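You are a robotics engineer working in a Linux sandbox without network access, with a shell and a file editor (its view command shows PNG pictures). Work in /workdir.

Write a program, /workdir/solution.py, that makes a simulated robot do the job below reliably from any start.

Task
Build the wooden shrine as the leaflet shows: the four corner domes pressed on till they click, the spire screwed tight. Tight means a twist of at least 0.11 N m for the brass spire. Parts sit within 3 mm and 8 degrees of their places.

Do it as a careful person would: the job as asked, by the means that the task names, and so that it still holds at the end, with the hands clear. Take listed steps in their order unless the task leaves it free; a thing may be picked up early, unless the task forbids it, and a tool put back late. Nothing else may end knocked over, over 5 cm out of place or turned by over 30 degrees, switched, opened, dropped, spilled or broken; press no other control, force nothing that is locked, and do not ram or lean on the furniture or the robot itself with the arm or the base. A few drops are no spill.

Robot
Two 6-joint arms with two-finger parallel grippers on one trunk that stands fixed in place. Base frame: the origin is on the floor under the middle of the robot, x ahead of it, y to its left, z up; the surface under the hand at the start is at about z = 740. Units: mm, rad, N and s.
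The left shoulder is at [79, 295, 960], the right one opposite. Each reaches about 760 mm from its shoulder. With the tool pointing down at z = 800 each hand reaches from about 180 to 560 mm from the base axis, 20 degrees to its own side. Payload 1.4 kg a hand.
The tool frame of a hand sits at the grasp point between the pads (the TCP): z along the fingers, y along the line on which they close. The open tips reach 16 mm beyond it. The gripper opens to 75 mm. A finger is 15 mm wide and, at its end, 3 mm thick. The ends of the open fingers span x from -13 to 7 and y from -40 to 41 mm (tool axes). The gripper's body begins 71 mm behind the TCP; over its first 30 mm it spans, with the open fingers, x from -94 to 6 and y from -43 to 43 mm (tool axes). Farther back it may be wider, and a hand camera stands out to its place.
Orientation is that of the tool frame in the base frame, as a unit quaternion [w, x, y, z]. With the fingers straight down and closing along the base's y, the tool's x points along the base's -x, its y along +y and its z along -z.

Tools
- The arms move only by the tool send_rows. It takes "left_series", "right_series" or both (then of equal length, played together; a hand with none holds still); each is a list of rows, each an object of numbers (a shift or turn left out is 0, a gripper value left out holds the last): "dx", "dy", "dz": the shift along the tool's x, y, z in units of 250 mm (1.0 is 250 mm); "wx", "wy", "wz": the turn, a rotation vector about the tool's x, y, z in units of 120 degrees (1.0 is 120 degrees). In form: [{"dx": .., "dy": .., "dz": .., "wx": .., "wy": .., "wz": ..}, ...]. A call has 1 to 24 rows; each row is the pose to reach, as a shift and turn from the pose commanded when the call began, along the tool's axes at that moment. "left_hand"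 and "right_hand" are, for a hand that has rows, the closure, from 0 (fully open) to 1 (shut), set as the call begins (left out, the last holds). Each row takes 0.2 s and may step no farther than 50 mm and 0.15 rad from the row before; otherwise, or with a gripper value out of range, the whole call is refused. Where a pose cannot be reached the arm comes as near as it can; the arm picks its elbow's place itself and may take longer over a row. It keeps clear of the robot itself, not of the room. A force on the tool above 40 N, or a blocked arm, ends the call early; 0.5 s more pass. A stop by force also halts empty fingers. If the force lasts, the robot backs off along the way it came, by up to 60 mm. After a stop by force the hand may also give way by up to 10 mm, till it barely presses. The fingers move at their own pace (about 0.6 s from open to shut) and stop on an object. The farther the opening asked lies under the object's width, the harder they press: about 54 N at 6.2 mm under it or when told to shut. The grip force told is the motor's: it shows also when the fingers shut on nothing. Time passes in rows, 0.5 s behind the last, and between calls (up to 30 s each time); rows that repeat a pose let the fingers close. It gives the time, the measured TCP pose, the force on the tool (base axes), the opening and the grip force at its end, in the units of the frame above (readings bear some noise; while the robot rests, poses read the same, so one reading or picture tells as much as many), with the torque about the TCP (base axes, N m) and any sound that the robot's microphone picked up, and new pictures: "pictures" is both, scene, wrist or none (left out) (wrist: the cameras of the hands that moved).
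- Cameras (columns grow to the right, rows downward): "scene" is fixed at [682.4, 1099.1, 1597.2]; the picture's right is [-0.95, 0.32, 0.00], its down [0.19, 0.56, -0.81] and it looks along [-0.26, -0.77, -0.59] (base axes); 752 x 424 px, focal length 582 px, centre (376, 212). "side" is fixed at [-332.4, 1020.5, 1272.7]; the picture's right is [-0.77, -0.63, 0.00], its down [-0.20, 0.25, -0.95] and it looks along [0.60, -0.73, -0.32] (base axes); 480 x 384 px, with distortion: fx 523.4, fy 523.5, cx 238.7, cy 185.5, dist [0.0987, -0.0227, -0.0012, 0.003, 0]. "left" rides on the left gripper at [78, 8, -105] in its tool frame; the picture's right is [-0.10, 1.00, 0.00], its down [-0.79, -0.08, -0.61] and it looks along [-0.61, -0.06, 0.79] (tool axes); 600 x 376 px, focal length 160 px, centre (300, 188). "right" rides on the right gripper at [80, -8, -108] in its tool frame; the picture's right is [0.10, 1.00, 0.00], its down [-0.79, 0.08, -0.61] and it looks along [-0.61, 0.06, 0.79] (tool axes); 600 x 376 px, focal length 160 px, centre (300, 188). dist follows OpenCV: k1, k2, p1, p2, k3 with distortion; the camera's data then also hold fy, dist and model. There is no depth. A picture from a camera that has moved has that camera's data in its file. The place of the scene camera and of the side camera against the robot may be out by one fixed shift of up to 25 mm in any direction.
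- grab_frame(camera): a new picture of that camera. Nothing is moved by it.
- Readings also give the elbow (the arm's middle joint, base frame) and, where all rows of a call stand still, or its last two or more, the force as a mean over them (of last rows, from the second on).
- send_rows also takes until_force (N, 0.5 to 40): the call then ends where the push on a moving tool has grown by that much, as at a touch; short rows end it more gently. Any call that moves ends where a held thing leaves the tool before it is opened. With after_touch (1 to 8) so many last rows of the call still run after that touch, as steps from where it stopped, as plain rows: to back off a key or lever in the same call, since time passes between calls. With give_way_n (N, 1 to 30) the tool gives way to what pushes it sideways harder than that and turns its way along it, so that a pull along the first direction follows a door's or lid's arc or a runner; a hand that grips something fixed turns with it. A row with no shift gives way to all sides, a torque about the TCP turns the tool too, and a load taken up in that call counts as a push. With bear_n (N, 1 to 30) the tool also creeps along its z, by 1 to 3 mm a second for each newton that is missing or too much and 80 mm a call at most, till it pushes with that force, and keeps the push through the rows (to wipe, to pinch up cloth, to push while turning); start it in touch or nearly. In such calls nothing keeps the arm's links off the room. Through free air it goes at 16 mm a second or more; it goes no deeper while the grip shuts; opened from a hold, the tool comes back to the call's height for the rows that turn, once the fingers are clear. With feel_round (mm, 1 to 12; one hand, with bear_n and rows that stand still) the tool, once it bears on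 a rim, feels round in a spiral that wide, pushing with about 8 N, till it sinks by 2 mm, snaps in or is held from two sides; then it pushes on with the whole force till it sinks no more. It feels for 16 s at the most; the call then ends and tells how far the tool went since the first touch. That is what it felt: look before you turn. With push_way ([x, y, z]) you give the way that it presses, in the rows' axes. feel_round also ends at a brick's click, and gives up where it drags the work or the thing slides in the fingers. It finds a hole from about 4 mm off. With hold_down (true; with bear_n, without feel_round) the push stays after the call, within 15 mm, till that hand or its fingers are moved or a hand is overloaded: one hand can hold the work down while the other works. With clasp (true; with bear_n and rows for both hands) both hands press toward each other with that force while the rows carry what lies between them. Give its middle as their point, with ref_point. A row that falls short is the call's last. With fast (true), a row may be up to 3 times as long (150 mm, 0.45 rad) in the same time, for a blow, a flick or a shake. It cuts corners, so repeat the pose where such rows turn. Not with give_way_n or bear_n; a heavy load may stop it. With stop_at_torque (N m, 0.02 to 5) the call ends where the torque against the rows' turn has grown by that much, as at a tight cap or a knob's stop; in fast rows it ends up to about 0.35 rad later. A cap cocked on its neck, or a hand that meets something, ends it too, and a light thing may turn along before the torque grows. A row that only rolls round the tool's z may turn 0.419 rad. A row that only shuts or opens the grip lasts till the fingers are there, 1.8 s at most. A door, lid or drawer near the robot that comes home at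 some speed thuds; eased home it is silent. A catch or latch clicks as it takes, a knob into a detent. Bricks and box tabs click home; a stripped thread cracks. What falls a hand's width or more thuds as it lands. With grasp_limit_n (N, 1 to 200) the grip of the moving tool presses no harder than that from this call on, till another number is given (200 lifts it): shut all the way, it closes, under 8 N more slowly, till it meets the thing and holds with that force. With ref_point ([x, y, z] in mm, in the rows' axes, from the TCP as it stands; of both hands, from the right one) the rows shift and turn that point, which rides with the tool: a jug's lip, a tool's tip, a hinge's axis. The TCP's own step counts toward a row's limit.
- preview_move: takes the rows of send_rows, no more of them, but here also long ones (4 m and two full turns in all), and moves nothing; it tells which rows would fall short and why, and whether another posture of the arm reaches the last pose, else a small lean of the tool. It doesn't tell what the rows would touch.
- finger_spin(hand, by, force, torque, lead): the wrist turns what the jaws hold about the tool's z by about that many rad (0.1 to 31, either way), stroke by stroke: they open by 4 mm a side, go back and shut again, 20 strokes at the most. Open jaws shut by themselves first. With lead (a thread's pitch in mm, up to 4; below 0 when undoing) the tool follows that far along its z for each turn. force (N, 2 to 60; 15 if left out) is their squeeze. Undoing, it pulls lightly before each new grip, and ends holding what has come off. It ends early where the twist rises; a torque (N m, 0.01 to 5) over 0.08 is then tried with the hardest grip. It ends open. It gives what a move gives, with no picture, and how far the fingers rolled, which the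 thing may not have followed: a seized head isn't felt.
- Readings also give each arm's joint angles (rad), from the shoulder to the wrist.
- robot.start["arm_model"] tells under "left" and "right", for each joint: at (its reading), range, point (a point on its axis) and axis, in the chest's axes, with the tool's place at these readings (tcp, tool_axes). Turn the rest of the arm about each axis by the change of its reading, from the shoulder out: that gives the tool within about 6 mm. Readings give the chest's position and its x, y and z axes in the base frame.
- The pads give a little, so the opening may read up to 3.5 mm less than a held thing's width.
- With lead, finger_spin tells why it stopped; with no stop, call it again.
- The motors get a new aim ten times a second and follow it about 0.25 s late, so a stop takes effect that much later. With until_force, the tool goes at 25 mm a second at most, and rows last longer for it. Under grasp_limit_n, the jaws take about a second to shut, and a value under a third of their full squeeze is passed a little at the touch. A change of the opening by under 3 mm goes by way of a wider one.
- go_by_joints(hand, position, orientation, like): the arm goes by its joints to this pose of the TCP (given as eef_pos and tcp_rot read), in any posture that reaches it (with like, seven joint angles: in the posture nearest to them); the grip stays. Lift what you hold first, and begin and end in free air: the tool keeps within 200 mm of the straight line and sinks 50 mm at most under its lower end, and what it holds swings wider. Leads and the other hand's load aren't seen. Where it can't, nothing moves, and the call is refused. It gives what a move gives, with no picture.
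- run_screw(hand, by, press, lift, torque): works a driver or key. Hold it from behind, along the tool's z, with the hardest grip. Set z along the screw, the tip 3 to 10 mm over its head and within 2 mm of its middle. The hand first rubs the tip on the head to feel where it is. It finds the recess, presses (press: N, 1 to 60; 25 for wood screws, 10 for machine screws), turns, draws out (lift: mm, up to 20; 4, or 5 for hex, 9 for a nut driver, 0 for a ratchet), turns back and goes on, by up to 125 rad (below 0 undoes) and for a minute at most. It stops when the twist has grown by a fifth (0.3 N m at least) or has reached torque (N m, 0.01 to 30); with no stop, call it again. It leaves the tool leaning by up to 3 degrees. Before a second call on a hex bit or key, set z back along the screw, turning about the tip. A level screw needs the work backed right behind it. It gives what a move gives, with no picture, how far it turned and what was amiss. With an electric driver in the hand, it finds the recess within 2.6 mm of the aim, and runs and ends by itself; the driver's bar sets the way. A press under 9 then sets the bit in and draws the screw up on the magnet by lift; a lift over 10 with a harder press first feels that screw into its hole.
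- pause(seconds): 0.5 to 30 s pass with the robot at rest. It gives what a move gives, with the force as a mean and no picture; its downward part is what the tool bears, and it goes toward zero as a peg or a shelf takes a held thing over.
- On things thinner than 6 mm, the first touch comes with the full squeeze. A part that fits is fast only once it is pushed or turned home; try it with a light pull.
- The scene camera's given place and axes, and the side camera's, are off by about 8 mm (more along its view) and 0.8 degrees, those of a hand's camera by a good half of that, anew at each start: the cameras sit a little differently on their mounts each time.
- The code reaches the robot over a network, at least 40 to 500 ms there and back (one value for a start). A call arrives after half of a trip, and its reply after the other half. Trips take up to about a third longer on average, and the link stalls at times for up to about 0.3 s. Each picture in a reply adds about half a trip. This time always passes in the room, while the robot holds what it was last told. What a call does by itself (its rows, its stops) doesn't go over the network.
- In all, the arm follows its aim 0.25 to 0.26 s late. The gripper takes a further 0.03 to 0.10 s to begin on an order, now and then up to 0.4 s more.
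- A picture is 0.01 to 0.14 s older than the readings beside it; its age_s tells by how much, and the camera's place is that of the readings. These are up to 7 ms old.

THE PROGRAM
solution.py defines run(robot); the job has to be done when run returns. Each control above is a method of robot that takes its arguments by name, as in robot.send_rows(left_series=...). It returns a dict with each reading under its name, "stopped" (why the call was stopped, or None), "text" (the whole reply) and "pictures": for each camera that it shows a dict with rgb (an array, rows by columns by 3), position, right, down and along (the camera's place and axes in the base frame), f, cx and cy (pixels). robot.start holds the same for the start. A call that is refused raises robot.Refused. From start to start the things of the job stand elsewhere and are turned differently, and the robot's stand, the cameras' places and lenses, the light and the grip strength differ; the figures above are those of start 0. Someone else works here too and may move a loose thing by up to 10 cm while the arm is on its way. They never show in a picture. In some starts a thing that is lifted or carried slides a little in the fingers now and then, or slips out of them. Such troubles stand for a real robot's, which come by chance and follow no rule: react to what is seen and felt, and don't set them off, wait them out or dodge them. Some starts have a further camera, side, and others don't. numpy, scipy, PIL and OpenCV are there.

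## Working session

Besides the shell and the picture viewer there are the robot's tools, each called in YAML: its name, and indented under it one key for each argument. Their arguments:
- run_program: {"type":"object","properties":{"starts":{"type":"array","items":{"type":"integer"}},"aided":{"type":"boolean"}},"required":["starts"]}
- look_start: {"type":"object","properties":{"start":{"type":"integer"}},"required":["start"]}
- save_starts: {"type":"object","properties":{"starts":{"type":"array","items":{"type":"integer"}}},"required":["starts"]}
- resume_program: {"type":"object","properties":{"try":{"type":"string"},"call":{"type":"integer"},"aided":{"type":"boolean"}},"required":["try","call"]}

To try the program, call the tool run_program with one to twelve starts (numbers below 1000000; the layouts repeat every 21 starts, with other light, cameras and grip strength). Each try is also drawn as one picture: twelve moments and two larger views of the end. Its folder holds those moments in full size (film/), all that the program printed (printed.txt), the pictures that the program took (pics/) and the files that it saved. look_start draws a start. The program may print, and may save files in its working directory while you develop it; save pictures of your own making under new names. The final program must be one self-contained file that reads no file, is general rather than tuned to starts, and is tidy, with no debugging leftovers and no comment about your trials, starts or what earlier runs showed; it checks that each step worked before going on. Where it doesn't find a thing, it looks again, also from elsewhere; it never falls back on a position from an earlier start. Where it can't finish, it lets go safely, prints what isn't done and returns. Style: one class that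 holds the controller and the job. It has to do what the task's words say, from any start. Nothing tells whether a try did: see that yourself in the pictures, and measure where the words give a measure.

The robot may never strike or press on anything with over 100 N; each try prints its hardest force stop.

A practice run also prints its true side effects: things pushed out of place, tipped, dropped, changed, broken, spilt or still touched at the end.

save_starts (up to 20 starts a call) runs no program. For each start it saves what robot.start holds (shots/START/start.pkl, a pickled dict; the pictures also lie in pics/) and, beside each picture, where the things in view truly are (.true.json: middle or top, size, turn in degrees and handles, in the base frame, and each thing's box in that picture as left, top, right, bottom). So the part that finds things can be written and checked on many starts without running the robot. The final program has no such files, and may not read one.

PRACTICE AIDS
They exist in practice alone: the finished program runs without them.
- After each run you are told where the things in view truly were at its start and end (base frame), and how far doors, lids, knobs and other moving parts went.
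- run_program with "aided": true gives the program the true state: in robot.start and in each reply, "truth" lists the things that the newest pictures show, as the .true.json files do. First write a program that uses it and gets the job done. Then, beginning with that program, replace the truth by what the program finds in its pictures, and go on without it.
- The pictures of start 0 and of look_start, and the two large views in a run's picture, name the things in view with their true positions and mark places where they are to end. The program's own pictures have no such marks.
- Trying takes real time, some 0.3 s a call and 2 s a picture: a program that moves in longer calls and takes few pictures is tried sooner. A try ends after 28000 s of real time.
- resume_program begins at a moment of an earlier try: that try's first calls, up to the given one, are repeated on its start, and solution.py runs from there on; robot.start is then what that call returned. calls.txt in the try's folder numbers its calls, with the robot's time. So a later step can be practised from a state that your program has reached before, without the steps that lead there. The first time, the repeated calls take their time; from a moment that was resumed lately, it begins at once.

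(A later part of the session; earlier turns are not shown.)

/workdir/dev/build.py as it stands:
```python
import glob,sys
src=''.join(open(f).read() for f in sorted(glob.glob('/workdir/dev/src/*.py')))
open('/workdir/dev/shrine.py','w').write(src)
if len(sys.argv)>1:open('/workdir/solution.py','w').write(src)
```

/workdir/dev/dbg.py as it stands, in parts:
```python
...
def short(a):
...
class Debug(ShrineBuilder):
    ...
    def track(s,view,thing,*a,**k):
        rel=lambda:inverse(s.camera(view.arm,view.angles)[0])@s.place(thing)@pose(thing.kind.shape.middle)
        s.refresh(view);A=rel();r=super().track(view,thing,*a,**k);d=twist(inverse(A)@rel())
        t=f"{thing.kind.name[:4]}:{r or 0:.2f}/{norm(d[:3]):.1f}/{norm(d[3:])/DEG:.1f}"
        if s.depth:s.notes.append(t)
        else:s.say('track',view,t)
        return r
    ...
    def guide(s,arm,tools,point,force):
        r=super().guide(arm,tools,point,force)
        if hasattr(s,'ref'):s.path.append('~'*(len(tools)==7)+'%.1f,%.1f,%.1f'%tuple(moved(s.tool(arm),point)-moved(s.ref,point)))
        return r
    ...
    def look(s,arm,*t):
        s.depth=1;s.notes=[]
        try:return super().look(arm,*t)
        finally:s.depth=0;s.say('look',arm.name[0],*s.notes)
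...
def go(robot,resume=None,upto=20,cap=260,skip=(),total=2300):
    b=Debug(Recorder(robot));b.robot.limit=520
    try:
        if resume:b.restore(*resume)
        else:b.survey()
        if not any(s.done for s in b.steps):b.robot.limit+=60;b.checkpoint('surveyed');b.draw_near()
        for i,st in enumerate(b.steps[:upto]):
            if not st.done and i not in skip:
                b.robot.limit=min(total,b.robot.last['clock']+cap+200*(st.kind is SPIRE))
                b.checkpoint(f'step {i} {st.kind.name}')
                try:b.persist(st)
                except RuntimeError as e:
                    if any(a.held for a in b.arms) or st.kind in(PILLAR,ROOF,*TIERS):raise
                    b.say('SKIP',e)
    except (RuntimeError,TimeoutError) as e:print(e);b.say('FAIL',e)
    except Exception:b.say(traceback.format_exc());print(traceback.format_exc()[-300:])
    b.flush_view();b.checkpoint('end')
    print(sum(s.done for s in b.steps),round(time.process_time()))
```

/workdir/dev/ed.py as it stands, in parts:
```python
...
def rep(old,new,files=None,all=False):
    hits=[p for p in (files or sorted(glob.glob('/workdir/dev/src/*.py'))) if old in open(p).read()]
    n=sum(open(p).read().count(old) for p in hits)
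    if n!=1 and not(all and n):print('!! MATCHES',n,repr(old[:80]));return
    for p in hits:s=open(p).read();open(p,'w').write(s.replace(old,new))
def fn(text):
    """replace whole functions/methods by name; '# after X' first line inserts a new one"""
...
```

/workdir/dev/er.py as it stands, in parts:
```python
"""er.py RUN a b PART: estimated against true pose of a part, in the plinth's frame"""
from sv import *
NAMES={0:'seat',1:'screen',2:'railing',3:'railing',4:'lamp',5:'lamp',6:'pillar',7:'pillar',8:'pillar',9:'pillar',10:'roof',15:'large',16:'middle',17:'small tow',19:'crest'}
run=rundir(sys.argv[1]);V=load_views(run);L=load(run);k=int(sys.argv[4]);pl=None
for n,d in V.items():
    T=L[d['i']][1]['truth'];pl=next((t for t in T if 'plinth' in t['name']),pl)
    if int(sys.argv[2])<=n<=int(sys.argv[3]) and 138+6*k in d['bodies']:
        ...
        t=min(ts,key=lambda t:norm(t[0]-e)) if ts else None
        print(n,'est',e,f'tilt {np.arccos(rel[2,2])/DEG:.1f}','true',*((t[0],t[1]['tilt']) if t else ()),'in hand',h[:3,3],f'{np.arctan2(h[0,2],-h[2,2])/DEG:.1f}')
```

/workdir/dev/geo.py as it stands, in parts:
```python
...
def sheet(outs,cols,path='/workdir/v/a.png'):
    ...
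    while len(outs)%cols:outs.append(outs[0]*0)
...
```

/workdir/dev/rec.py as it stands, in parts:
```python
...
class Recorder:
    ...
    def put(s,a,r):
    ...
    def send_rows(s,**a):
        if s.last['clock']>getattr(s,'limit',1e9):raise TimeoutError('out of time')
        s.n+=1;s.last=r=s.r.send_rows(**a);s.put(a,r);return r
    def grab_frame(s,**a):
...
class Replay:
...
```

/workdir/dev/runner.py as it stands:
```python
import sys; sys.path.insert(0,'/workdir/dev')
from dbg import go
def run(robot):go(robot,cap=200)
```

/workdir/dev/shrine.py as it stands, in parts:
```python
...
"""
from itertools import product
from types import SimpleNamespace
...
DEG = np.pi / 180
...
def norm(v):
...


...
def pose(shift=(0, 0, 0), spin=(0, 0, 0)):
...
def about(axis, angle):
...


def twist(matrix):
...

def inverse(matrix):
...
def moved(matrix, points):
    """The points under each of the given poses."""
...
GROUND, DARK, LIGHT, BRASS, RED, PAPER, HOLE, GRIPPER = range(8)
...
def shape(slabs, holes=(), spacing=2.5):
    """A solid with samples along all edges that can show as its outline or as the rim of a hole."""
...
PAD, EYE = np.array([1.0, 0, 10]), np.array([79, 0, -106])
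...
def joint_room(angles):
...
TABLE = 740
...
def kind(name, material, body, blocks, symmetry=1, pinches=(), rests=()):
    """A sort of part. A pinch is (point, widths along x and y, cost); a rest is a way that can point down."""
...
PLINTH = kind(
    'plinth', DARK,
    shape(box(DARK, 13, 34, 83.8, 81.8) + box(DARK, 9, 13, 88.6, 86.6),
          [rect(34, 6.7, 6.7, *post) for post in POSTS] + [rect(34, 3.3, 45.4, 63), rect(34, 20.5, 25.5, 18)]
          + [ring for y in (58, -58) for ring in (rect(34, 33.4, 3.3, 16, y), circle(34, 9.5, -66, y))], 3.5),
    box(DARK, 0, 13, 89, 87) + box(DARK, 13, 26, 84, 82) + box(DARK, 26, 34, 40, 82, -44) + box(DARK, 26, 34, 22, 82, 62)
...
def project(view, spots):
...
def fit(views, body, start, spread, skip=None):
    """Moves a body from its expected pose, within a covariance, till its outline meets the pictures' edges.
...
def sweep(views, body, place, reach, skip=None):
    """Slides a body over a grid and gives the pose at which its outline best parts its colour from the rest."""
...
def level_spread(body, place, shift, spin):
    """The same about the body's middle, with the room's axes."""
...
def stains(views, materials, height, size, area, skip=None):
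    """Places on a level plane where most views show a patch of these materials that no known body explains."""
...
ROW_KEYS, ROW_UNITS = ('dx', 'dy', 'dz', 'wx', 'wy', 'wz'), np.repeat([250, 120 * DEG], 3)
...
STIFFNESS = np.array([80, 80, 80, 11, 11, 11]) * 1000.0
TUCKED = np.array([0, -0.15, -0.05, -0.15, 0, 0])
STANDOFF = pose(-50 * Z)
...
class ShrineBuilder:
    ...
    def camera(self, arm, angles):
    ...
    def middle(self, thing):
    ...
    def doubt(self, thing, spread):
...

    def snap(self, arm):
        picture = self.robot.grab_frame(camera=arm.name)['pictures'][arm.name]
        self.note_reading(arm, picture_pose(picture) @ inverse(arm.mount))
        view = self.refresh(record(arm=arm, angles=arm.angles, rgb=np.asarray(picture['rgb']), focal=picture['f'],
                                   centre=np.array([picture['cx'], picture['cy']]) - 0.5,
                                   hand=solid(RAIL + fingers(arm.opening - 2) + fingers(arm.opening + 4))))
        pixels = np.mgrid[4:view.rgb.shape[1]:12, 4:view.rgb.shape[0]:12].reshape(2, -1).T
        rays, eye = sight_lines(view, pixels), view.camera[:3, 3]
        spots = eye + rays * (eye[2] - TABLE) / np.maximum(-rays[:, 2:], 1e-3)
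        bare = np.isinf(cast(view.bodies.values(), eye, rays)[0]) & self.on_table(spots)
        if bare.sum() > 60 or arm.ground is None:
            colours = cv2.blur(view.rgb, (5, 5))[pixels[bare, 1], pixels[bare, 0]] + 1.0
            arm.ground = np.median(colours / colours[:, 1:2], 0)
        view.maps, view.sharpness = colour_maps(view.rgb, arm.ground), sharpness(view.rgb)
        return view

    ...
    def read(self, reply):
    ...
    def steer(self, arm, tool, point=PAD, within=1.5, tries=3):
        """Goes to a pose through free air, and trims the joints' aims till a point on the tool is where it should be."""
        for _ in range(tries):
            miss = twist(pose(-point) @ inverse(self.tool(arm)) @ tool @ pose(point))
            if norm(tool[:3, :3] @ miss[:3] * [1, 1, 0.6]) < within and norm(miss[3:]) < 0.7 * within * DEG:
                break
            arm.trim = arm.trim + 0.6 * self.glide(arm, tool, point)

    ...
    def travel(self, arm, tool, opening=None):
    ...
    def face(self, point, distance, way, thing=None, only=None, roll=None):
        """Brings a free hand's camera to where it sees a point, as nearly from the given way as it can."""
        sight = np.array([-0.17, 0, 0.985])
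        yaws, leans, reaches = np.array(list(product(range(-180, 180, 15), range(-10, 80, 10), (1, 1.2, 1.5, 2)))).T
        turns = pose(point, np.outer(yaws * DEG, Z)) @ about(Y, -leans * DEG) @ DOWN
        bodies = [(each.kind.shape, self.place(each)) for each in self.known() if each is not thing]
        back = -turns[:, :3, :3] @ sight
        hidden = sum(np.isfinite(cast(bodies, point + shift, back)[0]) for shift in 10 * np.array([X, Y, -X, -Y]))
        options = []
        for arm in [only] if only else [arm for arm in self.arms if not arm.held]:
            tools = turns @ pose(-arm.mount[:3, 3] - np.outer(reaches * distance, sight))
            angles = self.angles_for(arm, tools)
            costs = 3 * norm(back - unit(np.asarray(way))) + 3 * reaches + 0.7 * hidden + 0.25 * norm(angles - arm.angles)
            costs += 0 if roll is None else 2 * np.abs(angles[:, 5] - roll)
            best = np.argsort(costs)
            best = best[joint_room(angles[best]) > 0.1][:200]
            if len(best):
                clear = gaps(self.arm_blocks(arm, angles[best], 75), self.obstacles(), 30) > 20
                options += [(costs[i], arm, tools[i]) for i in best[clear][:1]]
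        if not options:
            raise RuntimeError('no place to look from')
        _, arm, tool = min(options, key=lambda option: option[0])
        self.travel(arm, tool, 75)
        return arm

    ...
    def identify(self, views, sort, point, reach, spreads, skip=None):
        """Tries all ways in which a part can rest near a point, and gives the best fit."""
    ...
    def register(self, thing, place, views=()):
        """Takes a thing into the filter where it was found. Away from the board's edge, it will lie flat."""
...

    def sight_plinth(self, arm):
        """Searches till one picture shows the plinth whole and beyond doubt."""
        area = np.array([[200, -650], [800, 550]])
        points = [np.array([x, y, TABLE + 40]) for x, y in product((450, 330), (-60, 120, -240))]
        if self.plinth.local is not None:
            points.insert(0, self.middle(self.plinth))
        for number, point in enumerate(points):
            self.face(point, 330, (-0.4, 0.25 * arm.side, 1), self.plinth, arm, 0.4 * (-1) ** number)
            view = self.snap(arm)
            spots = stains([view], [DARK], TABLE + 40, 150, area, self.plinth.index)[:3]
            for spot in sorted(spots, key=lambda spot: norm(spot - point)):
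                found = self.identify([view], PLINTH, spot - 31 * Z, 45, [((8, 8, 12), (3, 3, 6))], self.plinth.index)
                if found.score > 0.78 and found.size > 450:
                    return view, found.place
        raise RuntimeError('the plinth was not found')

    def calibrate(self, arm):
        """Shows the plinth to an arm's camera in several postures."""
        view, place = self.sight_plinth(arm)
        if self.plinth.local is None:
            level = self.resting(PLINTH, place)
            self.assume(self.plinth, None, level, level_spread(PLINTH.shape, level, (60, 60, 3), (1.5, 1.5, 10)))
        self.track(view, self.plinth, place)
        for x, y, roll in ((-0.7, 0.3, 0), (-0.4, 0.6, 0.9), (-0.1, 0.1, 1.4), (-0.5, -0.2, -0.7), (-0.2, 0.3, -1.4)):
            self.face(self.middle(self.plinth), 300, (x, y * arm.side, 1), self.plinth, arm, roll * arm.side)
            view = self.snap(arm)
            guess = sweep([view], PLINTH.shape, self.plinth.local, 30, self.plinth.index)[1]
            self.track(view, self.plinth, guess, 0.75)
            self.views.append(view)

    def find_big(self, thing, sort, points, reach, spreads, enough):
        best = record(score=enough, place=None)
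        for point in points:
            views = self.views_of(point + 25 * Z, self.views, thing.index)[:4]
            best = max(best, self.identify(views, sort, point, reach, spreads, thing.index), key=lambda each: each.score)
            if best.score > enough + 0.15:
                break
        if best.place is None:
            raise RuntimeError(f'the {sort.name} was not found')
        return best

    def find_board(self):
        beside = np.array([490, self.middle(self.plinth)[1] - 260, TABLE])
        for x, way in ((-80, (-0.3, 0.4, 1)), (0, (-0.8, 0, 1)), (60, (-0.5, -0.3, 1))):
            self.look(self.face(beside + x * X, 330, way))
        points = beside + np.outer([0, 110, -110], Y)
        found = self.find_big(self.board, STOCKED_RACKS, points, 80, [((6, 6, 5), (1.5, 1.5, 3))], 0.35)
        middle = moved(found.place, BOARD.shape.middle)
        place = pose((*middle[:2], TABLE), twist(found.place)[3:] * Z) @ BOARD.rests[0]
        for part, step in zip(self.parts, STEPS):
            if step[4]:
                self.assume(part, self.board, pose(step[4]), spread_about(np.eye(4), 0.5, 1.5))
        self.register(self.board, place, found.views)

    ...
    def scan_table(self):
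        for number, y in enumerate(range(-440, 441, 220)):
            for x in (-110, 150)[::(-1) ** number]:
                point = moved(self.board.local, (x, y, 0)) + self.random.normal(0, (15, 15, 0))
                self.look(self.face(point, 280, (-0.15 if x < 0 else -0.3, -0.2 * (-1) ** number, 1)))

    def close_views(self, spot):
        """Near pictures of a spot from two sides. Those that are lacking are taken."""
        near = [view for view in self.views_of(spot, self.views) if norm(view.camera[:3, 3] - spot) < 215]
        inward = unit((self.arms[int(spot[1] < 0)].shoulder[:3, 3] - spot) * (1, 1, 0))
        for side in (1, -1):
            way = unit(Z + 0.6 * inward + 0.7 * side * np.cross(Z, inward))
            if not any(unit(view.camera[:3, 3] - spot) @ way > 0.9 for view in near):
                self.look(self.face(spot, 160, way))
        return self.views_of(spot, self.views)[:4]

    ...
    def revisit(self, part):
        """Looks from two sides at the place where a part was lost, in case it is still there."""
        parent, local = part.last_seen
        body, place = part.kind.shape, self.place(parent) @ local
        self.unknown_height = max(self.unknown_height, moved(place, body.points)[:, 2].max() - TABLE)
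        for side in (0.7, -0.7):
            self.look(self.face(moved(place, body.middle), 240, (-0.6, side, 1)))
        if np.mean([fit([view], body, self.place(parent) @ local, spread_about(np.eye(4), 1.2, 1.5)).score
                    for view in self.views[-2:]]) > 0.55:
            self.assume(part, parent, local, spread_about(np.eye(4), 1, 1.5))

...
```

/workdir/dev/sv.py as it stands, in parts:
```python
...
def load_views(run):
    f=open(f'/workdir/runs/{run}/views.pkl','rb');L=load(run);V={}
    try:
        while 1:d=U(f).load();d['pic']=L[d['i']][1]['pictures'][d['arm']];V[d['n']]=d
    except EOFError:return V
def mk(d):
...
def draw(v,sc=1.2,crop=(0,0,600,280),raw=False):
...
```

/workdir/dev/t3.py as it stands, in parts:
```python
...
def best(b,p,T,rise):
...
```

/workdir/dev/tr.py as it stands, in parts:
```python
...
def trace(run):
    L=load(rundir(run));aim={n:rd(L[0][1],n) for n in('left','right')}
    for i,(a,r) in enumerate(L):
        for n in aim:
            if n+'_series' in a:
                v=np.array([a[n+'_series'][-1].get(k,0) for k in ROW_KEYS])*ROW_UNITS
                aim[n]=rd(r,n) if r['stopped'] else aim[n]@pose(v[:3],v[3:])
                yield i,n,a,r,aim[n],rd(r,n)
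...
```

```bash
cd /workdir/dev; sed -i 's/except EOFError:return V/except (EOFError,KeyError,IndexError):return V/' sv.py; sed -i 's/s.n+=1;s.last=r=s.r.send_rows(\*\*a);s.put/s.last=r=s.r.send_rows(**a);s.n+=1;s.put/' rec.py
sed -i "s/f'tilt {np.arccos(rel\[2,2\])\/DEG:.1f}'/f'tilt {np.arccos(rel[2,2])\/DEG:.1f} yaw {twist(rel)[5]\/DEG:.1f}'/; s/t\[1\]\['tilt'\])/t[1]['tilt'],t[1]['yaw']-pl['yaw'])/" er.py; python3 er.py 6 345 405 10 | cut -c1-76; python3 tr.py 6 351 361 roof | cut -c1-150
```

```text
348 est [-51.  201.   63.9] tilt 0.5 yaw 106.4 true [-50. 201.  65.] 1 107.0
350 est [ 17.4   8.8 222.2] tilt 2.5 yaw 1.4 true [ 17.   8. 221.] 2 1.0 in 
353 est [ 17.4   1.9 213.7] tilt 0.2 yaw 0.3 true [ 19.   2. 213.] 0 0.0 in 
363 est [ 16.9  -3.2 220.6] tilt 0.7 yaw 1.2 true [ 18.  -4. 220.] 1 1.0 in 
364 est [ 16.8  -3.2 220.5] tilt 0.7 yaw 1.2 true [ 18.  -4. 220.] 1 1.0 in 
366 est [ 18.4   1.8 217. ] tilt 0.4 yaw 0.1 true [ 19.   1. 216.] 0 0.0 in 
369 est [ 18.5   0.7 218.4] tilt 0.3 yaw 0.2 true [ 20.   1. 218.] 0 0.0 in 
379 est [ 18.7   2.4 220.6] tilt 1.1 yaw 0.2 true [ 20.   2. 220.] 1 0.0 in 
380 est [ 18.7   2.4 220.6] tilt 1.1 yaw 0.2 true [ 20.   2. 220.] 1 0.0 in 
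382 est [ 18.    0.6 214. ] tilt 0.1 yaw 0.3 true [ 20.   2. 213.] 0 1.0 in 
392 est [ 15.1  -5.8 223.1] tilt 0.6 yaw 0.4 true [ 16.  -6. 222.] 1 0.0 in 
398 est [ 16.7   5.6 216.2] tilt 2.3 yaw 0.9 true [ 17.   4. 215.] 2 1.0 in 
401 est [ 16.5   2.1 214.5] tilt 0.3 yaw 0.1 true [ 17.   2. 214.] 0 0.0 in 
405 est [ 17.5   2.2 191.5] tilt 0.3 yaw 0.2 true [ 17.   1. 191.] 0 0.0 in 
351 1 [ 453.5 -144.9  980.9] [-0.2 -7.4 15.3] lag [-0.4 -1.   0.  -2.2 -0.8 -0.3] F [10.4 -8.1  0.2]  [ 447. -157.  962.    1.]
352 1 [ 453.7 -147.2  979.1] [ 0.1 -6.9 15.5] lag [-0.4 -0.7 -0.6 -1.4 -0.8 -0.5] F [-2.9  2.  -2. ]  [ 448. -158.  962.    0.]
354 3 [ 453.9 -147.8  978.8] [-0.4 -6.3  5.4] lag [-0.4 -0.3  0.3 -1.9 -0.5 -0.6] F [ 3.1 -1.9  1.8]  [ 449. -159.  962.    0.]
355 7 [ 452.9 -150.5  977.8] [-2.3 -2.9 -1.1] lag [-0.6  0.2 -0.4  0.4  0.9 -0. ] F [ 2.6 -2.6  0.7]  [ 448. -162.  961.    1.]
356 7 [ 455.8 -143.4  978.2] [-0.8 -0.8 -1.6] lag [-0.2 -0.   0.3 -0.2  0.6  0.4] F [ 4.8 -3.4  1.9]  [ 449. -156.  961.    1.]
357 7 [ 451.2 -150.8  977.5] [-1.8 -4.5 -4.1] lag [-0.5  0.7 -0.3 -0.2  0.1 -0.7] F [-10.7   7.4  -2.6]  [ 447. -161.  961.    0.]
358 7 [ 456.9 -142.3  979.3] [-1.8 -1.9 -1.2] lag [-0.2  0.6 -1.1  1.2 -0.3 -1.2] F [ 4.3 -2.9  2.1]  [ 450. -155.  962.    0.]
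359 7 [ 449.8 -152.6  977.7] [-1.5 -5.4 -4.2] lag [-0.5  0.9 -0.5 -0.4 -0.3 -0.7] F [-6.   3.7 -0.8]  [ 444. -163.  961.    0.]
360 7 [ 456.1 -141.1  978.3] [ 0.3 -1.8 -1.6] lag [-0.2  0.1  0.2 -0.5  0.2 -0.6] F [ 6.  -3.7  2.7]  [ 449. -154.  961.    0.]
361 7 [ 453.2 -154.6  978.2] [-3.3 -6.2 -4.5] lag [-0.7  0.8 -0.4 -0.3 -0.  -0.1] F [-7.   5.  -0.5]  [ 448. -165.  961.    0.]
```

```bash
cd /workdir/dev; cat > t1.py <<'E'
from tr import *
R=Replay('023_start14');b=Debug(R,sys.stdout,False);out=[]
for i,pt in ((3,(560,-140,749)),(9,(560,-140,749))):
    R.n=i-1;v=b.snap(b.arms[0]);f=b.identify([v],PLINTH,np.array(pt,float),45,[((8,8,12),(3,3,6))],120)
    v.bodies={120:(PLINTH.shape,f.place)};u,w=project(v,moved(inverse(v.camera)@f.place,PLINTH.shape.middle))
    c=(u-70,w-55,u+70,w+55);out+=[draw(v,4,c)];v.rgb=np.dstack([v.maps[DARK],v.maps[LIGHT],v.maps[BRASS]]);out+=[draw(v,4,c,True)]
geo.sheet(out[2:],2)
E
python3 t1.py
```

```text
3 identify [v3] plinth [ 560. -140.  749.] -> <0.68 621 [ 551.7 -134.7  761.6] y-2 t6.8>
9 identify [v9] plinth [ 560. -140.  749.] -> <0.68 664 [ 545.3 -136.   769.7] y-2 t6.4>
```

View /workdir/v/a.png

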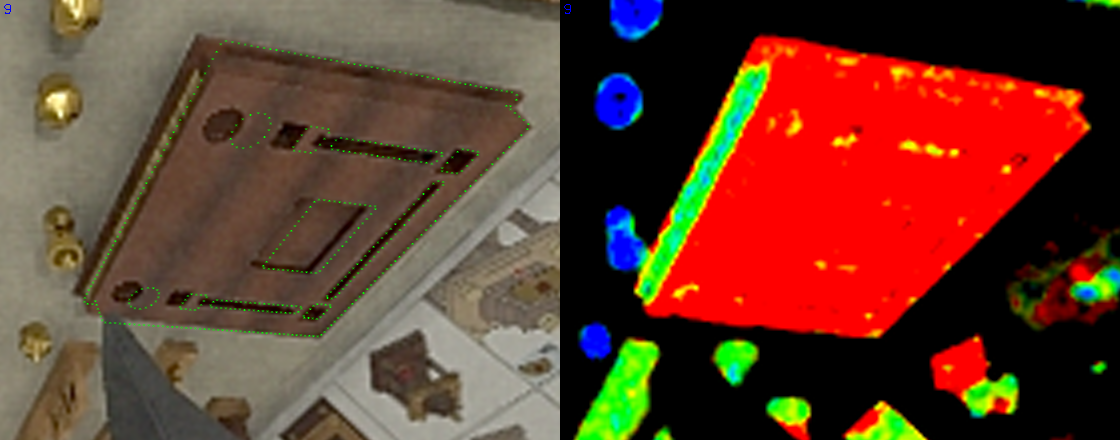

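```bash
cd /workdir/dev; cat > t1.py <<'E'
from tr import *
from multiprocessing import Pool
def one(job):
    run,i=job
    R=Replay(run);b=Debug(R,io.StringIO(),False);R.n=i-1;v=b.snap(b.arms['right' in R.log[i][1]['pictures']])
    t=[t for t in R.log[0][1]['truth'] if 'plinth' in t['name']][0]
    spots=stains([v],[DARK],TABLE+40,150,np.array([[200,-650],[800,550]]),120)[:3];spot=min(spots,key=lambda s:norm(s-t['centre']))
    o=[]
    for close in (0,1):
      if close:v.maps[DARK]=cv2.morphologyEx(v.maps[DARK],cv2.MORPH_CLOSE,np.ones((9,9),np.uint8))
      for k in (0,.08):
        p=spot-31*Z;p=p+k*(v.camera[:3,3]-p)
        f=b.identify([v],PLINTH,p,45,[((8,8,12),(3,3,6))],120);o.append(f'{f.score:.2f}'+'*'*int(abs((twist(f.place)[5]/DEG-t['yaw']-90+180)%360-180)>15))
    return run[-7:].strip('start_'),i,*o
jobs=[('023_start14',i) for i in(3,7,9,13)]
for d in sorted(glob.glob('/workdir/runs/02[23]_*')):
    jobs+=[(d.split('/')[-1],int(l.split()[0])) for l in open(d+'/out.txt') if 'identify' in l and '] plinth' in l and l.count('v')==1 and 'start14' not in d]
for r in Pool(8).map(one,sorted(set(jobs))):
    if min(r[2:])<'0.80':print(*r)
E
python3 t1.py; nproc
```

```text
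4 16 0.93 0.93 0.93 0.49*
11 16 0.93 0.93 0.93 0.56*
14 3 0.68 0.95 0.95 0.95
14 7 0.65 0.84 0.84 0.85
14 9 0.68 0.92 0.94 0.94
14 13 0.55* 0.92 0.73 0.92
2
```

```bash
cd /workdir/dev; cat > e1.py <<'E'
from ed import *
fn('''
    def sight_plinth(self, arm):
        """Searches till one picture shows the plinth whole and beyond doubt."""
        area = np.array([[200, -650], [800, 550]])
        points = [np.array([x, y, TABLE + 40]) for x, y in product((450, 330), (-60, 120, -240))] * 2
        lead = None if self.plinth.local is None else self.middle(self.plinth)
        for number, point in enumerate(points):
            point, lead = point if lead is None else lead, None
            way = (-0.4, 0.25 * arm.side, 1) + self.random.normal(0, 0.2 * bool(number), 3)
            self.face(point, 330, way, self.plinth, arm, 0.4 * (-1) ** number)
            view = self.snap(arm)
            spots = stains([view], [DARK], TABLE + 40, 150, area, self.plinth.index)[:3]
            for spot, nearer in product(sorted(spots, key=lambda spot: norm(spot - point)), (0, 0.08, -0.08)):
                foot = spot - 31 * Z + nearer * (view.camera[:3, 3] - spot)
                found = self.identify([view], PLINTH, foot, 45, [((8, 8, 12), (3, 3, 6))], self.plinth.index)
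                if found.score > 0.78 - 0.01 * number and found.size > 450:
                    return view, found.place
                lead = spot if found.score > 0.6 else lead
        raise RuntimeError('the plinth was not found')
@@
# after face
    def inspect(self, point, distance, way, *things):
        """Looks at a point from another place, if there is one to look from."""
        arm = self.face(point, distance, way, *things[:1])
        return self.look(arm, *things) if arm else [None] * len(things)
@@
    def follow(self, view, thing):
        """Takes up the new place of a big thing if the view clearly shows that it has been shoved aside."""
        body = thing.kind.shape
        guess = max((sweep([view], body, thing.local @ about(Z, yaw * DEG), 105, thing.index) for yaw in (0, -12, 12)),
                    key=lambda trial: trial[0])[1]
        found = fit([view], body, guess, level_spread(body, guess, (10, 10, 2.5), (1, 1, 6)), thing.index)
        if found.score < 0.68 or found.size < 300 or found.surprise > 30:
            return None
        self.register(thing, found.place)
        return self.track(view, thing)
@@
    def send(self, arm, aims, opening=None, **options):
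        """Sends the arm through poses given as it reads them. Strides too long for a row are split."""
        if opening is not None:
            options[arm.name + '_hand'] = float(np.clip(1 - opening / 75, 0, 1))
        aims = np.concatenate([between(a, b, 48, 0.145) for a, b in zip([arm.aim, *aims], aims)])
        for start in range(0, len(aims), 24):
            chunk = aims[start:start + 24]
            rows = [dict(zip(ROW_KEYS, (twist(inverse(arm.aim) @ aim) / ROW_UNITS).tolist())) for aim in chunk]
            reply = self.order(self.robot.send_rows, **{arm.name + '_series': rows}, **options)
            arm.aim = arm.reading if reply['stopped'] else chunk[-1]
            if reply['stopped']:
                raise RuntimeError(reply['stopped'])
            if 'hand out of reach' in reply['text']:
                self.reset_aim(arm)
                raise RuntimeError('the arm falls short')
@@
# after read
    def order(self, control, **arguments):
        try:
            reply = control(**arguments)
        except self.robot.Refused as refusal:
            raise RuntimeError(f'a move was refused: {refusal}') from refusal
        self.read(reply)
        return reply
@@
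# after order
    def reset_aim(self, arm):
        """Makes the present pose the commanded one, from which the next rows count."""
        arm.aim, arm.trim = arm.reading, np.zeros(6)
        self.order(self.robot.go_by_joints, hand=arm.name, position=arm.aim[:3, 3].tolist(),
                   orientation=np.roll(Rotation.from_matrix(arm.aim[:3, :3]).as_quat(), 1).tolist())
@@
# after inverse
def between(start, end, shift, spin):
    """Poses on the straight way after one pose up to another, so many mm and rad apart at most."""
    way = twist(inverse(start) @ end)
    count = int(max(norm(way[:3]) / shift, norm(way[3:]) / spin)) + 1
    shares = np.arange(1, count + 1)[:, None] / count
    return start @ pose(way[:3] * shares, way[3:] * shares)
@@
    def glide(self, arm, tool, point=PAD, force=0, pace=12):
        """Goes straight to a pose by so many mm a row, and gives by how much the joints fall short."""
        return self.guide(arm, between(self.tool(arm), tool, pace, 0.08), point, force)
''')
rep("arm.trim = arm.trim + 0.6 * self.glide(arm, tool, point)","arm.trim = np.clip(arm.trim + 0.6 * self.glide(arm, tool, point), -2 * DEG, 2 * DEG)")
rep("best = best[joint_room(angles[best]) > 0.1][:200]","best = best[(joint_room(angles[best]) > 0.1) & (angles[best, 2] > STRETCHED)][:400]")
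rep("TUCKED = np","STRETCHED = -0.82\nTUCKED = np")
rep('''        if not options:
            raise RuntimeError('no place to look from')
        _, arm, tool = min(options, key=lambda option: option[0])
        self.travel(arm, tool, 75)
        return arm''','''        for _, arm, tool in sorted(options, key=lambda option: option[0]):
            with suppress(RuntimeError):
                self.travel(arm, tool, 75)
                return arm
        return None''')
rep("for i in best[clear][:1]]","for i in best[clear][:9:4]]")
rep("(1, 1.2, 1.5, 2)))).T","(1, 1.2, 1.5, 2, 2.5)))).T")
rep("from itertools import product","from contextlib import suppress\nfrom itertools import product")
rep("self.look(self.face(beside + x * X, 330, way))","self.inspect(beside + x * X, 330, way)")
rep("self.look(self.face(point, 280, (-0.15 if x < 0 else -0.3, -0.2 * (-1) ** number, 1)))","self.inspect(point, 280, (-0.15 if x < 0 else -0.3, -0.2 * (-1) ** number, 1))")
rep("self.look(self.face(spot, 160, way))","self.inspect(spot, 160, way)")
rep("self.look(self.face(moved(place, body.middle), 240, (-0.6, side, 1)))","self.inspect(moved(place, body.middle), 240, (-0.6, side, 1))")
rep('''    def snap(self, arm):
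''','''    def snap(self, arm):
        """Takes a picture with a hand's camera. A stretched arm is first given time to come to rest."""
        if arm.angles[2] < STRETCHED - 0.04:
            self.send(arm, [arm.aim] * 8)
''')
E
python3 e1.py; python3 build.py; cat >> rec.py <<'E'
def _gbj(s,**a):
    s.last=r=s.r.go_by_joints(**a);s.n+=1;s.put(a,r);return r
Recorder.go_by_joints=_gbj;Replay.go_by_joints=Replay.send_rows
E
sed -i 's/        for n in aim:/        if "position" in a:aim[a["hand"]]=pose(a["position"],Rotation.from_quat(np.roll(a["orientation"],-1)).as_rotvec())\n        for n in aim:/' tr.py
sed -i "s/b.checkpoint('surveyed');b.draw_near()/b.checkpoint('surveyed');upto and b.draw_near()/" dbg.py
for s in $(seq 0 20); do echo -n "$s:$(grep -l surveyed ../runs/0*_start$s/out.txt 2>/dev/null| tail -1 | cut -c9-11) "; done; sed 's/cap=200/upto=0/' runner.py > ../solution.py
```

```text
0:023 1: 2: 3: 4: 5:023 6:023 7: 8:023 9:023 10:023 11:023 12:023 13:023 14: 15:023 16: 17: 18: 19: 20: 
```

run_program:
  starts: [2,34,14,16,17,18,19,20]
  aided: true

```text
start 2: the program ran to its end; ended at 284 s after 111 calls; force stops 0; side effects: none; picture: runs/025_start2/film.png
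truly, at the start (base frame, mm): shrine plinth middle [378.0, -118.0, 762.0], turned -85.0 degrees; red shrine seat middle [605.0, -142.0, 762.0], turned -125.0 degrees; fretted back screen middle [545.0, -410.0, 808.0], turned -90.0 degrees; side railing middle [470.0, -301.0, 776.0], turned -90.0 degrees; small shrine lamp middle [322.0, -342.0, 758.0], turned 80.0 degrees; side railing middle [470.0, -409.0, 776.0], turned -90.0 degrees; small shrine lamp middle [456.0, -565.0, 758.0], turned -41.0 degrees; shrine pillar middle [625.0, -327.0, 827.0], turned -90.0 degrees; shrine pillar middle [625.0, -379.0, 827.0], turned -90.0 degrees; shrine pillar middle [625.0, -431.0, 827.0], turned -90.0 degrees; shrine pillar middle [625.0, -483.0, 827.0], turned -90.0 degrees; shrine roof middle [570.0, 95.0, 791.0], turned -90.0 degrees; large tower tier middle [679.0, 231.0, 756.0], turned 28.0 degrees; middle tower tier middle [315.0, 212.0, 755.0], turned 66.0 degrees; small tower tier middle [583.0, 314.0, 755.0], turned 70.0 degrees; brass arch crest middle [545.0, -285.0, 772.0], turned -90.0 degrees
truly, at the end (base frame, mm): shrine plinth middle [378.0, -118.0, 762.0], turned -85.0 degrees; red shrine seat middle [605.0, -142.0, 762.0], turned -125.0 degrees; fretted back screen middle [545.0, -410.0, 808.0], turned -90.0 degrees; side railing middle [470.0, -301.0, 776.0], turned -90.0 degrees; small shrine lamp middle [322.0, -342.0, 758.0], turned 80.0 degrees; side railing middle [470.0, -409.0, 776.0], turned -90.0 degrees; small shrine lamp middle [456.0, -565.0, 758.0], turned -41.0 degrees; shrine pillar middle [625.0, -327.0, 827.0], turned -90.0 degrees; shrine pillar middle [625.0, -379.0, 827.0], turned -90.0 degrees; shrine pillar middle [625.0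, -431.0, 827.0], turned -90.0 degrees; shrine pillar middle [625.0, -483.0, 827.0], turned -90.0 degrees; shrine roof middle [570.0, 95.0, 791.0], turned -90.0 degrees; large tower tier middle [679.0, 231.0, 756.0], turned 28.0 degrees; middle tower tier middle [315.0, 212.0, 755.0], turned 66.0 degrees; small tower tier middle [583.0, 314.0, 755.0], turned 70.0 degrees; brass arch crest middle [545.0, -285.0, 772.0], turned -90.0 degrees
0 121

start 34: the program ran to its end; ended at 240 s after 94 calls; force stops 0; side effects: none; picture: runs/025_start34/film.png
truly, at the start (base frame, mm): shrine plinth middle [479.0, -110.0, 766.0], turned -90.0 degrees; red shrine seat middle [344.0, -226.0, 762.0], turned 85.0 degrees; fretted back screen middle [495.0, -410.0, 808.0], turned -90.0 degrees; side railing middle [420.0, -301.0, 776.0], turned -90.0 degrees; small shrine lamp middle [516.0, -495.0, 767.0], turned -31.0 degrees; side railing middle [420.0, -409.0, 776.0], turned -90.0 degrees; small shrine lamp middle [460.0, -224.0, 767.0], turned -62.0 degrees; shrine pillar middle [575.0, -327.0, 827.0], turned -90.0 degrees; shrine pillar middle [575.0, -379.0, 827.0], turned -90.0 degrees; shrine pillar middle [575.0, -431.0, 827.0], turned -90.0 degrees; shrine pillar middle [575.0, -483.0, 827.0], turned -90.0 degrees; shrine roof middle [520.0, 95.0, 791.0], turned -90.0 degrees; large tower tier middle [664.0, 192.0, 750.0], turned -56.0 degrees; middle tower tier middle [421.0, 247.0, 759.0], turned -30.0 degrees; small tower tier middle [405.0, 116.0, 759.0], turned 56.0 degrees; brass arch crest middle [495.0, -285.0, 772.0], turned -90.0 degrees
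truly, at the end (base frame, mm): shrine plinth middle [479.0, -110.0, 766.0], turned -90.0 degrees; red shrine seat middle [344.0, -226.0, 762.0], turned 85.0 degrees; fretted back screen middle [495.0, -410.0, 808.0], turned -90.0 degrees; side railing middle [420.0, -301.0, 776.0], turned -90.0 degrees; small shrine lamp middle [516.0, -495.0, 767.0], turned -31.0 degrees; side railing middle [420.0, -409.0, 776.0], turned -90.0 degrees; small shrine lamp middle [460.0, -224.0, 767.0], turned -62.0 degrees; shrine pillar middle [575.0, -327.0, 827.0], turned -90.0 degrees; shrine pillar middle [575.0, -379.0, 827.0], turned -90.0 degrees; shrine pillar middle [575.0, -431.0, 827.0], turned -90.0 degrees; shrine pillar middle [575.0, -483.0, 827.0], turned -90.0 degrees; shrine roof middle [520.0, 95.0, 791.0], turned -90.0 degrees; large tower tier middle [664.0, 192.0, 750.0], turned -56.0 degrees; middle tower tier middle [421.0, 247.0, 759.0], turned -30.0 degrees; small tower tier middle [405.0, 116.0, 759.0], turned 56.0 degrees; brass arch crest middle [495.0, -285.0, 772.0], turned -90.0 degrees
0 102

start 14: the program ran to its end; ended at 307 s after 111 calls; force stops 0; side effects: none; picture: runs/025_start14/film.png
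truly, at the start (base frame, mm): shrine plinth middle [529.0, -103.0, 766.0], turned -90.0 degrees; red shrine seat middle [667.0, -556.0, 753.0], turned 173.0 degrees; fretted back screen middle [543.0, -404.0, 808.0], turned -90.0 degrees; side railing middle [469.0, -294.0, 776.0], turned -90.0 degrees; small shrine lamp middle [414.0, -136.0, 767.0], turned 31.0 degrees; side railing middle [468.0, -402.0, 776.0], turned -90.0 degrees; small shrine lamp middle [394.0, -536.0, 750.0], turned -18.0 degrees; shrine pillar middle [624.0, -321.0, 827.0], turned -90.0 degrees; shrine pillar middle [623.0, -373.0, 827.0], turned -90.0 degrees; shrine pillar middle [623.0, -425.0, 827.0], turned -90.0 degrees; shrine pillar middle [623.0, -477.0, 827.0], turned -90.0 degrees; shrine roof middle [571.0, 101.0, 791.0], turned -90.0 degrees; large tower tier middle [512.0, 278.0, 759.0], turned 79.0 degrees; middle tower tier middle [323.0, 196.0, 756.0], turned 60.0 degrees; small tower tier middle [394.0, 55.0, 759.0], turned -85.0 degrees; brass arch crest middle [544.0, -279.0, 772.0], turned -90.0 degrees
truly, at the end (base frame, mm): shrine plinth middle [529.0, -103.0, 766.0], turned -90.0 degrees; red shrine seat middle [667.0, -556.0, 753.0], turned 173.0 degrees; fretted back screen middle [543.0, -404.0, 808.0], turned -90.0 degrees; side railing middle [469.0, -294.0, 776.0], turned -90.0 degrees; small shrine lamp middle [414.0, -136.0, 767.0], turned 31.0 degrees; side railing middle [468.0, -402.0, 776.0], turned -90.0 degrees; small shrine lamp middle [394.0, -536.0, 750.0], turned -18.0 degrees; shrine pillar middle [624.0, -321.0, 827.0], turned -90.0 degrees; shrine pillar middle [623.0, -373.0, 827.0], turned -90.0 degrees; shrine pillar middle [623.0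, -425.0, 827.0], turned -90.0 degrees; shrine pillar middle [623.0, -477.0, 827.0], turned -90.0 degrees; shrine roof middle [571.0, 101.0, 791.0], turned -90.0 degrees; large tower tier middle [512.0, 278.0, 759.0], turned 79.0 degrees; middle tower tier middle [323.0, 196.0, 756.0], turned 60.0 degrees; small tower tier middle [394.0, 55.0, 759.0], turned -85.0 degrees; brass arch crest middle [544.0, -279.0, 772.0], turned -90.0 degrees
0 147

start 16: the program ran to its end; ended at 241 s after 92 calls; force stops 0; side effects: none; picture: runs/025_start16/film.png
truly, at the start (base frame, mm): shrine plinth middle [479.0, -10.0, 766.0], turned -90.0 degrees; red shrine seat middle [478.0, -472.0, 753.0], turned 170.0 degrees; fretted back screen middle [495.0, -310.0, 808.0], turned -90.0 degrees; side railing middle [420.0, -201.0, 776.0], turned -90.0 degrees; small shrine lamp middle [336.0, -325.0, 767.0], turned -17.0 degrees; side railing middle [420.0, -309.0, 776.0], turned -90.0 degrees; small shrine lamp middle [388.0, -211.0, 767.0], turned 72.0 degrees; shrine pillar middle [575.0, -227.0, 827.0], turned -90.0 degrees; shrine pillar middle [575.0, -279.0, 827.0], turned -90.0 degrees; shrine pillar middle [575.0, -331.0, 827.0], turned -90.0 degrees; shrine pillar middle [575.0, -383.0, 827.0], turned -90.0 degrees; shrine roof middle [338.0, 326.0, 791.0], turned -24.0 degrees; large tower tier middle [562.0, 372.0, 759.0], turned 77.0 degrees; middle tower tier middle [600.0, 265.0, 759.0], turned 8.0 degrees; small tower tier middle [297.0, 50.0, 759.0], turned -96.0 degrees; brass arch crest middle [495.0, -185.0, 772.0], turned -90.0 degrees
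truly, at the end (base frame, mm): shrine plinth middle [479.0, -10.0, 766.0], turned -90.0 degrees; red shrine seat middle [478.0, -472.0, 753.0], turned 170.0 degrees; fretted back screen middle [495.0, -310.0, 808.0], turned -90.0 degrees; side railing middle [420.0, -201.0, 776.0], turned -90.0 degrees; small shrine lamp middle [336.0, -325.0, 767.0], turned -17.0 degrees; side railing middle [420.0, -309.0, 776.0], turned -90.0 degrees; small shrine lamp middle [388.0, -211.0, 767.0], turned 72.0 degrees; shrine pillar middle [575.0, -227.0, 827.0], turned -90.0 degrees; shrine pillar middle [575.0, -279.0, 827.0], turned -90.0 degrees; shrine pillar middle [575.0, -331.0, 827.0], turned -90.0 degrees; shrine pillar middle [575.0, -383.0, 827.0], turned -90.0 degrees; shrine roof middle [338.0, 326.0, 791.0], turned -24.0 degrees; large tower tier middle [562.0, 372.0, 759.0], turned 77.0 degrees; middle tower tier middle [600.0, 265.0, 759.0], turned 8.0 degrees; small tower tier middle [297.0, 50.0, 759.0], turned -96.0 degrees; brass arch crest middle [495.0, -185.0, 772.0], turned -90.0 degrees
0 96

start 17: the program ran to its end; ended at 277 s after 96 calls; force stops 0; side effects: none; picture: runs/025_start17/film.png
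truly, at the start (base frame, mm): shrine plinth middle [479.0, -110.0, 766.0], turned -90.0 degrees; red shrine seat middle [420.0, -532.0, 758.0], turned 158.0 degrees; fretted back screen middle [495.0, -410.0, 808.0], turned -90.0 degrees; side railing middle [420.0, -301.0, 776.0], turned -90.0 degrees; small shrine lamp middle [529.0, -335.0, 767.0], turned -169.0 degrees; side railing middle [420.0, -409.0, 776.0], turned -90.0 degrees; small shrine lamp middle [507.0, -497.0, 767.0], turned -45.0 degrees; shrine pillar middle [575.0, -327.0, 827.0], turned -90.0 degrees; shrine pillar middle [575.0, -379.0, 827.0], turned -90.0 degrees; shrine pillar middle [575.0, -431.0, 827.0], turned -90.0 degrees; shrine pillar middle [575.0, -483.0, 827.0], turned -90.0 degrees; shrine roof middle [520.0, 95.0, 791.0], turned -90.0 degrees; large tower tier middle [579.0, 261.0, 759.0], turned 83.0 degrees; middle tower tier middle [397.0, 117.0, 759.0], turned -107.0 degrees; small tower tier middle [329.0, 176.0, 759.0], turned 1.0 degrees; brass arch crest middle [495.0, -285.0, 772.0], turned -90.0 degrees
truly, at the end (base frame, mm): shrine plinth middle [479.0, -110.0, 766.0], turned -90.0 degrees; red shrine seat middle [420.0, -532.0, 758.0], turned 158.0 degrees; fretted back screen middle [495.0, -410.0, 808.0], turned -90.0 degrees; side railing middle [420.0, -301.0, 776.0], turned -90.0 degrees; small shrine lamp middle [529.0, -335.0, 767.0], turned -169.0 degrees; side railing middle [420.0, -409.0, 776.0], turned -90.0 degrees; small shrine lamp middle [507.0, -497.0, 767.0], turned -45.0 degrees; shrine pillar middle [575.0, -327.0, 827.0], turned -90.0 degrees; shrine pillar middle [575.0, -379.0, 827.0], turned -90.0 degrees; shrine pillar middle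 [575.0, -431.0, 827.0], turned -90.0 degrees; shrine pillar middle [575.0, -483.0, 827.0], turned -90.0 degrees; shrine roof middle [520.0, 95.0, 791.0], turned -90.0 degrees; large tower tier middle [579.0, 261.0, 759.0], turned 83.0 degrees; middle tower tier middle [397.0, 117.0, 759.0], turned -107.0 degrees; small tower tier middle [329.0, 176.0, 759.0], turned 1.0 degrees; brass arch crest middle [495.0, -285.0, 772.0], turned -90.0 degrees
0 98

start 18: the program ran to its end; ended at 268 s after 96 calls; force stops 0; side effects: none; picture: runs/025_start18/film.png
truly, at the start (base frame, mm): shrine plinth middle [479.0, -110.0, 766.0], turned -90.0 degrees; red shrine seat middle [316.0, -229.0, 762.0], turned 142.0 degrees; fretted back screen middle [495.0, -410.0, 808.0], turned -90.0 degrees; side railing middle [420.0, -301.0, 776.0], turned -90.0 degrees; small shrine lamp middle [462.0, -339.0, 767.0], turned -135.0 degrees; side railing middle [420.0, -409.0, 776.0], turned -90.0 degrees; small shrine lamp middle [426.0, -529.0, 758.0], turned -98.0 degrees; shrine pillar middle [575.0, -327.0, 827.0], turned -90.0 degrees; shrine pillar middle [575.0, -379.0, 827.0], turned -90.0 degrees; shrine pillar middle [575.0, -431.0, 827.0], turned -90.0 degrees; shrine pillar middle [575.0, -483.0, 827.0], turned -90.0 degrees; shrine roof middle [520.0, 95.0, 791.0], turned -90.0 degrees; large tower tier middle [605.0, 306.0, 757.0], turned 137.0 degrees; middle tower tier middle [315.0, 250.0, 759.0], turned -87.0 degrees; small tower tier middle [272.0, -95.0, 755.0], turned -68.0 degrees; brass arch crest middle [495.0, -285.0, 772.0], turned -90.0 degrees
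truly, at the end (base frame, mm): shrine plinth middle [479.0, -110.0, 766.0], turned -90.0 degrees; red shrine seat middle [316.0, -229.0, 762.0], turned 142.0 degrees; fretted back screen middle [495.0, -410.0, 808.0], turned -90.0 degrees; side railing middle [420.0, -301.0, 776.0], turned -90.0 degrees; small shrine lamp middle [462.0, -339.0, 767.0], turned -135.0 degrees; side railing middle [420.0, -409.0, 776.0], turned -90.0 degrees; small shrine lamp middle [426.0, -529.0, 758.0], turned -98.0 degrees; shrine pillar middle [575.0, -327.0, 827.0], turned -90.0 degrees; shrine pillar middle [575.0, -379.0, 827.0], turned -90.0 degrees; shrine pillar middle [575.0, -431.0, 827.0], turned -90.0 degrees; shrine pillar middle [575.0, -483.0, 827.0], turned -90.0 degrees; shrine roof middle [520.0, 95.0, 791.0], turned -90.0 degrees; large tower tier middle [605.0, 306.0, 757.0], turned 137.0 degrees; middle tower tier middle [315.0, 250.0, 759.0], turned -87.0 degrees; small tower tier middle [272.0, -95.0, 755.0], turned -68.0 degrees; brass arch crest middle [495.0, -285.0, 772.0], turned -90.0 degrees
0 97

start 19: the program ran to its end; ended at 341 s after 131 calls; force stops 0; side effects: none; picture: runs/025_start19/film.png
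truly, at the start (base frame, mm): shrine plinth middle [479.0, 40.0, 766.0], turned -90.0 degrees; red shrine seat middle [302.0, -132.0, 762.0], turned 134.0 degrees; fretted back screen middle [495.0, -260.0, 808.0], turned -90.0 degrees; side railing middle [420.0, -151.0, 776.0], turned -90.0 degrees; small shrine lamp middle [646.0, -208.0, 758.0], turned -39.0 degrees; side railing middle [420.0, -259.0, 776.0], turned -90.0 degrees; small shrine lamp middle [459.0, -211.0, 767.0], turned -94.0 degrees; shrine pillar middle [575.0, -177.0, 827.0], turned -90.0 degrees; shrine pillar middle [575.0, -229.0, 827.0], turned -90.0 degrees; shrine pillar middle [575.0, -281.0, 827.0], turned -90.0 degrees; shrine pillar middle [575.0, -333.0, 827.0], turned -90.0 degrees; shrine roof middle [520.0, 245.0, 791.0], turned -90.0 degrees; large tower tier middle [474.0, 437.0, 759.0], turned 142.0 degrees; middle tower tier middle [393.0, 232.0, 759.0], turned -4.0 degrees; small tower tier middle [650.0, 343.0, 750.0], turned -78.0 degrees; brass arch crest middle [495.0, -135.0, 772.0], turned -90.0 degrees
truly, at the end (base frame, mm): shrine plinth middle [479.0, 40.0, 766.0], turned -90.0 degrees; red shrine seat middle [302.0, -132.0, 762.0], turned 134.0 degrees; fretted back screen middle [495.0, -260.0, 808.0], turned -90.0 degrees; side railing middle [420.0, -151.0, 776.0], turned -90.0 degrees; small shrine lamp middle [646.0, -208.0, 758.0], turned -39.0 degrees; side railing middle [420.0, -259.0, 776.0], turned -90.0 degrees; small shrine lamp middle [459.0, -211.0, 767.0], turned -94.0 degrees; shrine pillar middle [575.0, -177.0, 827.0], turned -90.0 degrees; shrine pillar middle [575.0, -229.0, 827.0], turned -90.0 degrees; shrine pillar middle [575.0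, -281.0, 827.0], turned -90.0 degrees; shrine pillar middle [575.0, -333.0, 827.0], turned -90.0 degrees; shrine roof middle [520.0, 245.0, 791.0], turned -90.0 degrees; large tower tier middle [474.0, 437.0, 759.0], turned 142.0 degrees; middle tower tier middle [351.0, 159.0, 759.0], turned -3.0 degrees; small tower tier middle [650.0, 343.0, 750.0], turned -78.0 degrees; brass arch crest middle [495.0, -135.0, 772.0], turned -90.0 degrees
0 129

start 20: the program ran to its end; ended at 362 s after 132 calls; force stops 0; side effects: none; picture: runs/025_start20/film.png
truly, at the start (base frame, mm): shrine plinth middle [479.0, -10.0, 766.0], turned -90.0 degrees; red shrine seat middle [266.0, 150.0, 758.0], turned -30.0 degrees; fretted back screen middle [495.0, -310.0, 808.0], turned -90.0 degrees; side railing middle [420.0, -201.0, 776.0], turned -90.0 degrees; small shrine lamp middle [559.0, -175.0, 767.0], turned 106.0 degrees; side railing middle [420.0, -309.0, 776.0], turned -90.0 degrees; small shrine lamp middle [410.0, -428.0, 758.0], turned 44.0 degrees; shrine pillar middle [575.0, -227.0, 827.0], turned -90.0 degrees; shrine pillar middle [575.0, -279.0, 827.0], turned -90.0 degrees; shrine pillar middle [575.0, -331.0, 827.0], turned -90.0 degrees; shrine pillar middle [575.0, -383.0, 827.0], turned -90.0 degrees; shrine roof middle [520.0, 195.0, 791.0], turned -90.0 degrees; large tower tier middle [715.0, 269.0, 750.0], turned -84.0 degrees; middle tower tier middle [360.0, 316.0, 759.0], turned -2.0 degrees; small tower tier middle [344.0, -29.0, 759.0], turned 152.0 degrees; brass arch crest middle [495.0, -185.0, 772.0], turned -90.0 degrees
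truly, at the end (base frame, mm): shrine plinth middle [479.0, -10.0, 766.0], turned -90.0 degrees; red shrine seat middle [266.0, 150.0, 758.0], turned -30.0 degrees; fretted back screen middle [495.0, -310.0, 808.0], turned -90.0 degrees; side railing middle [420.0, -201.0, 776.0], turned -90.0 degrees; small shrine lamp middle [559.0, -175.0, 767.0], turned 106.0 degrees; side railing middle [420.0, -309.0, 776.0], turned -90.0 degrees; small shrine lamp middle [410.0, -428.0, 758.0], turned 44.0 degrees; shrine pillar middle [575.0, -227.0, 827.0], turned -90.0 degrees; shrine pillar middle [575.0, -279.0, 827.0], turned -90.0 degrees; shrine pillar middle [575.0, -331.0, 827.0], turned -90.0 degrees; shrine pillar middle [575.0, -383.0, 827.0], turned -90.0 degrees; shrine roof middle [520.0, 195.0, 791.0], turned -90.0 degrees; large tower tier middle [715.0, 269.0, 750.0], turned -84.0 degrees; middle tower tier middle [360.0, 316.0, 759.0], turned -2.0 degrees; small tower tier middle [338.0, -81.0, 759.0], turned 148.0 degrees; brass arch crest middle [495.0, -185.0, 772.0], turned -90.0 degrees
0 132
```

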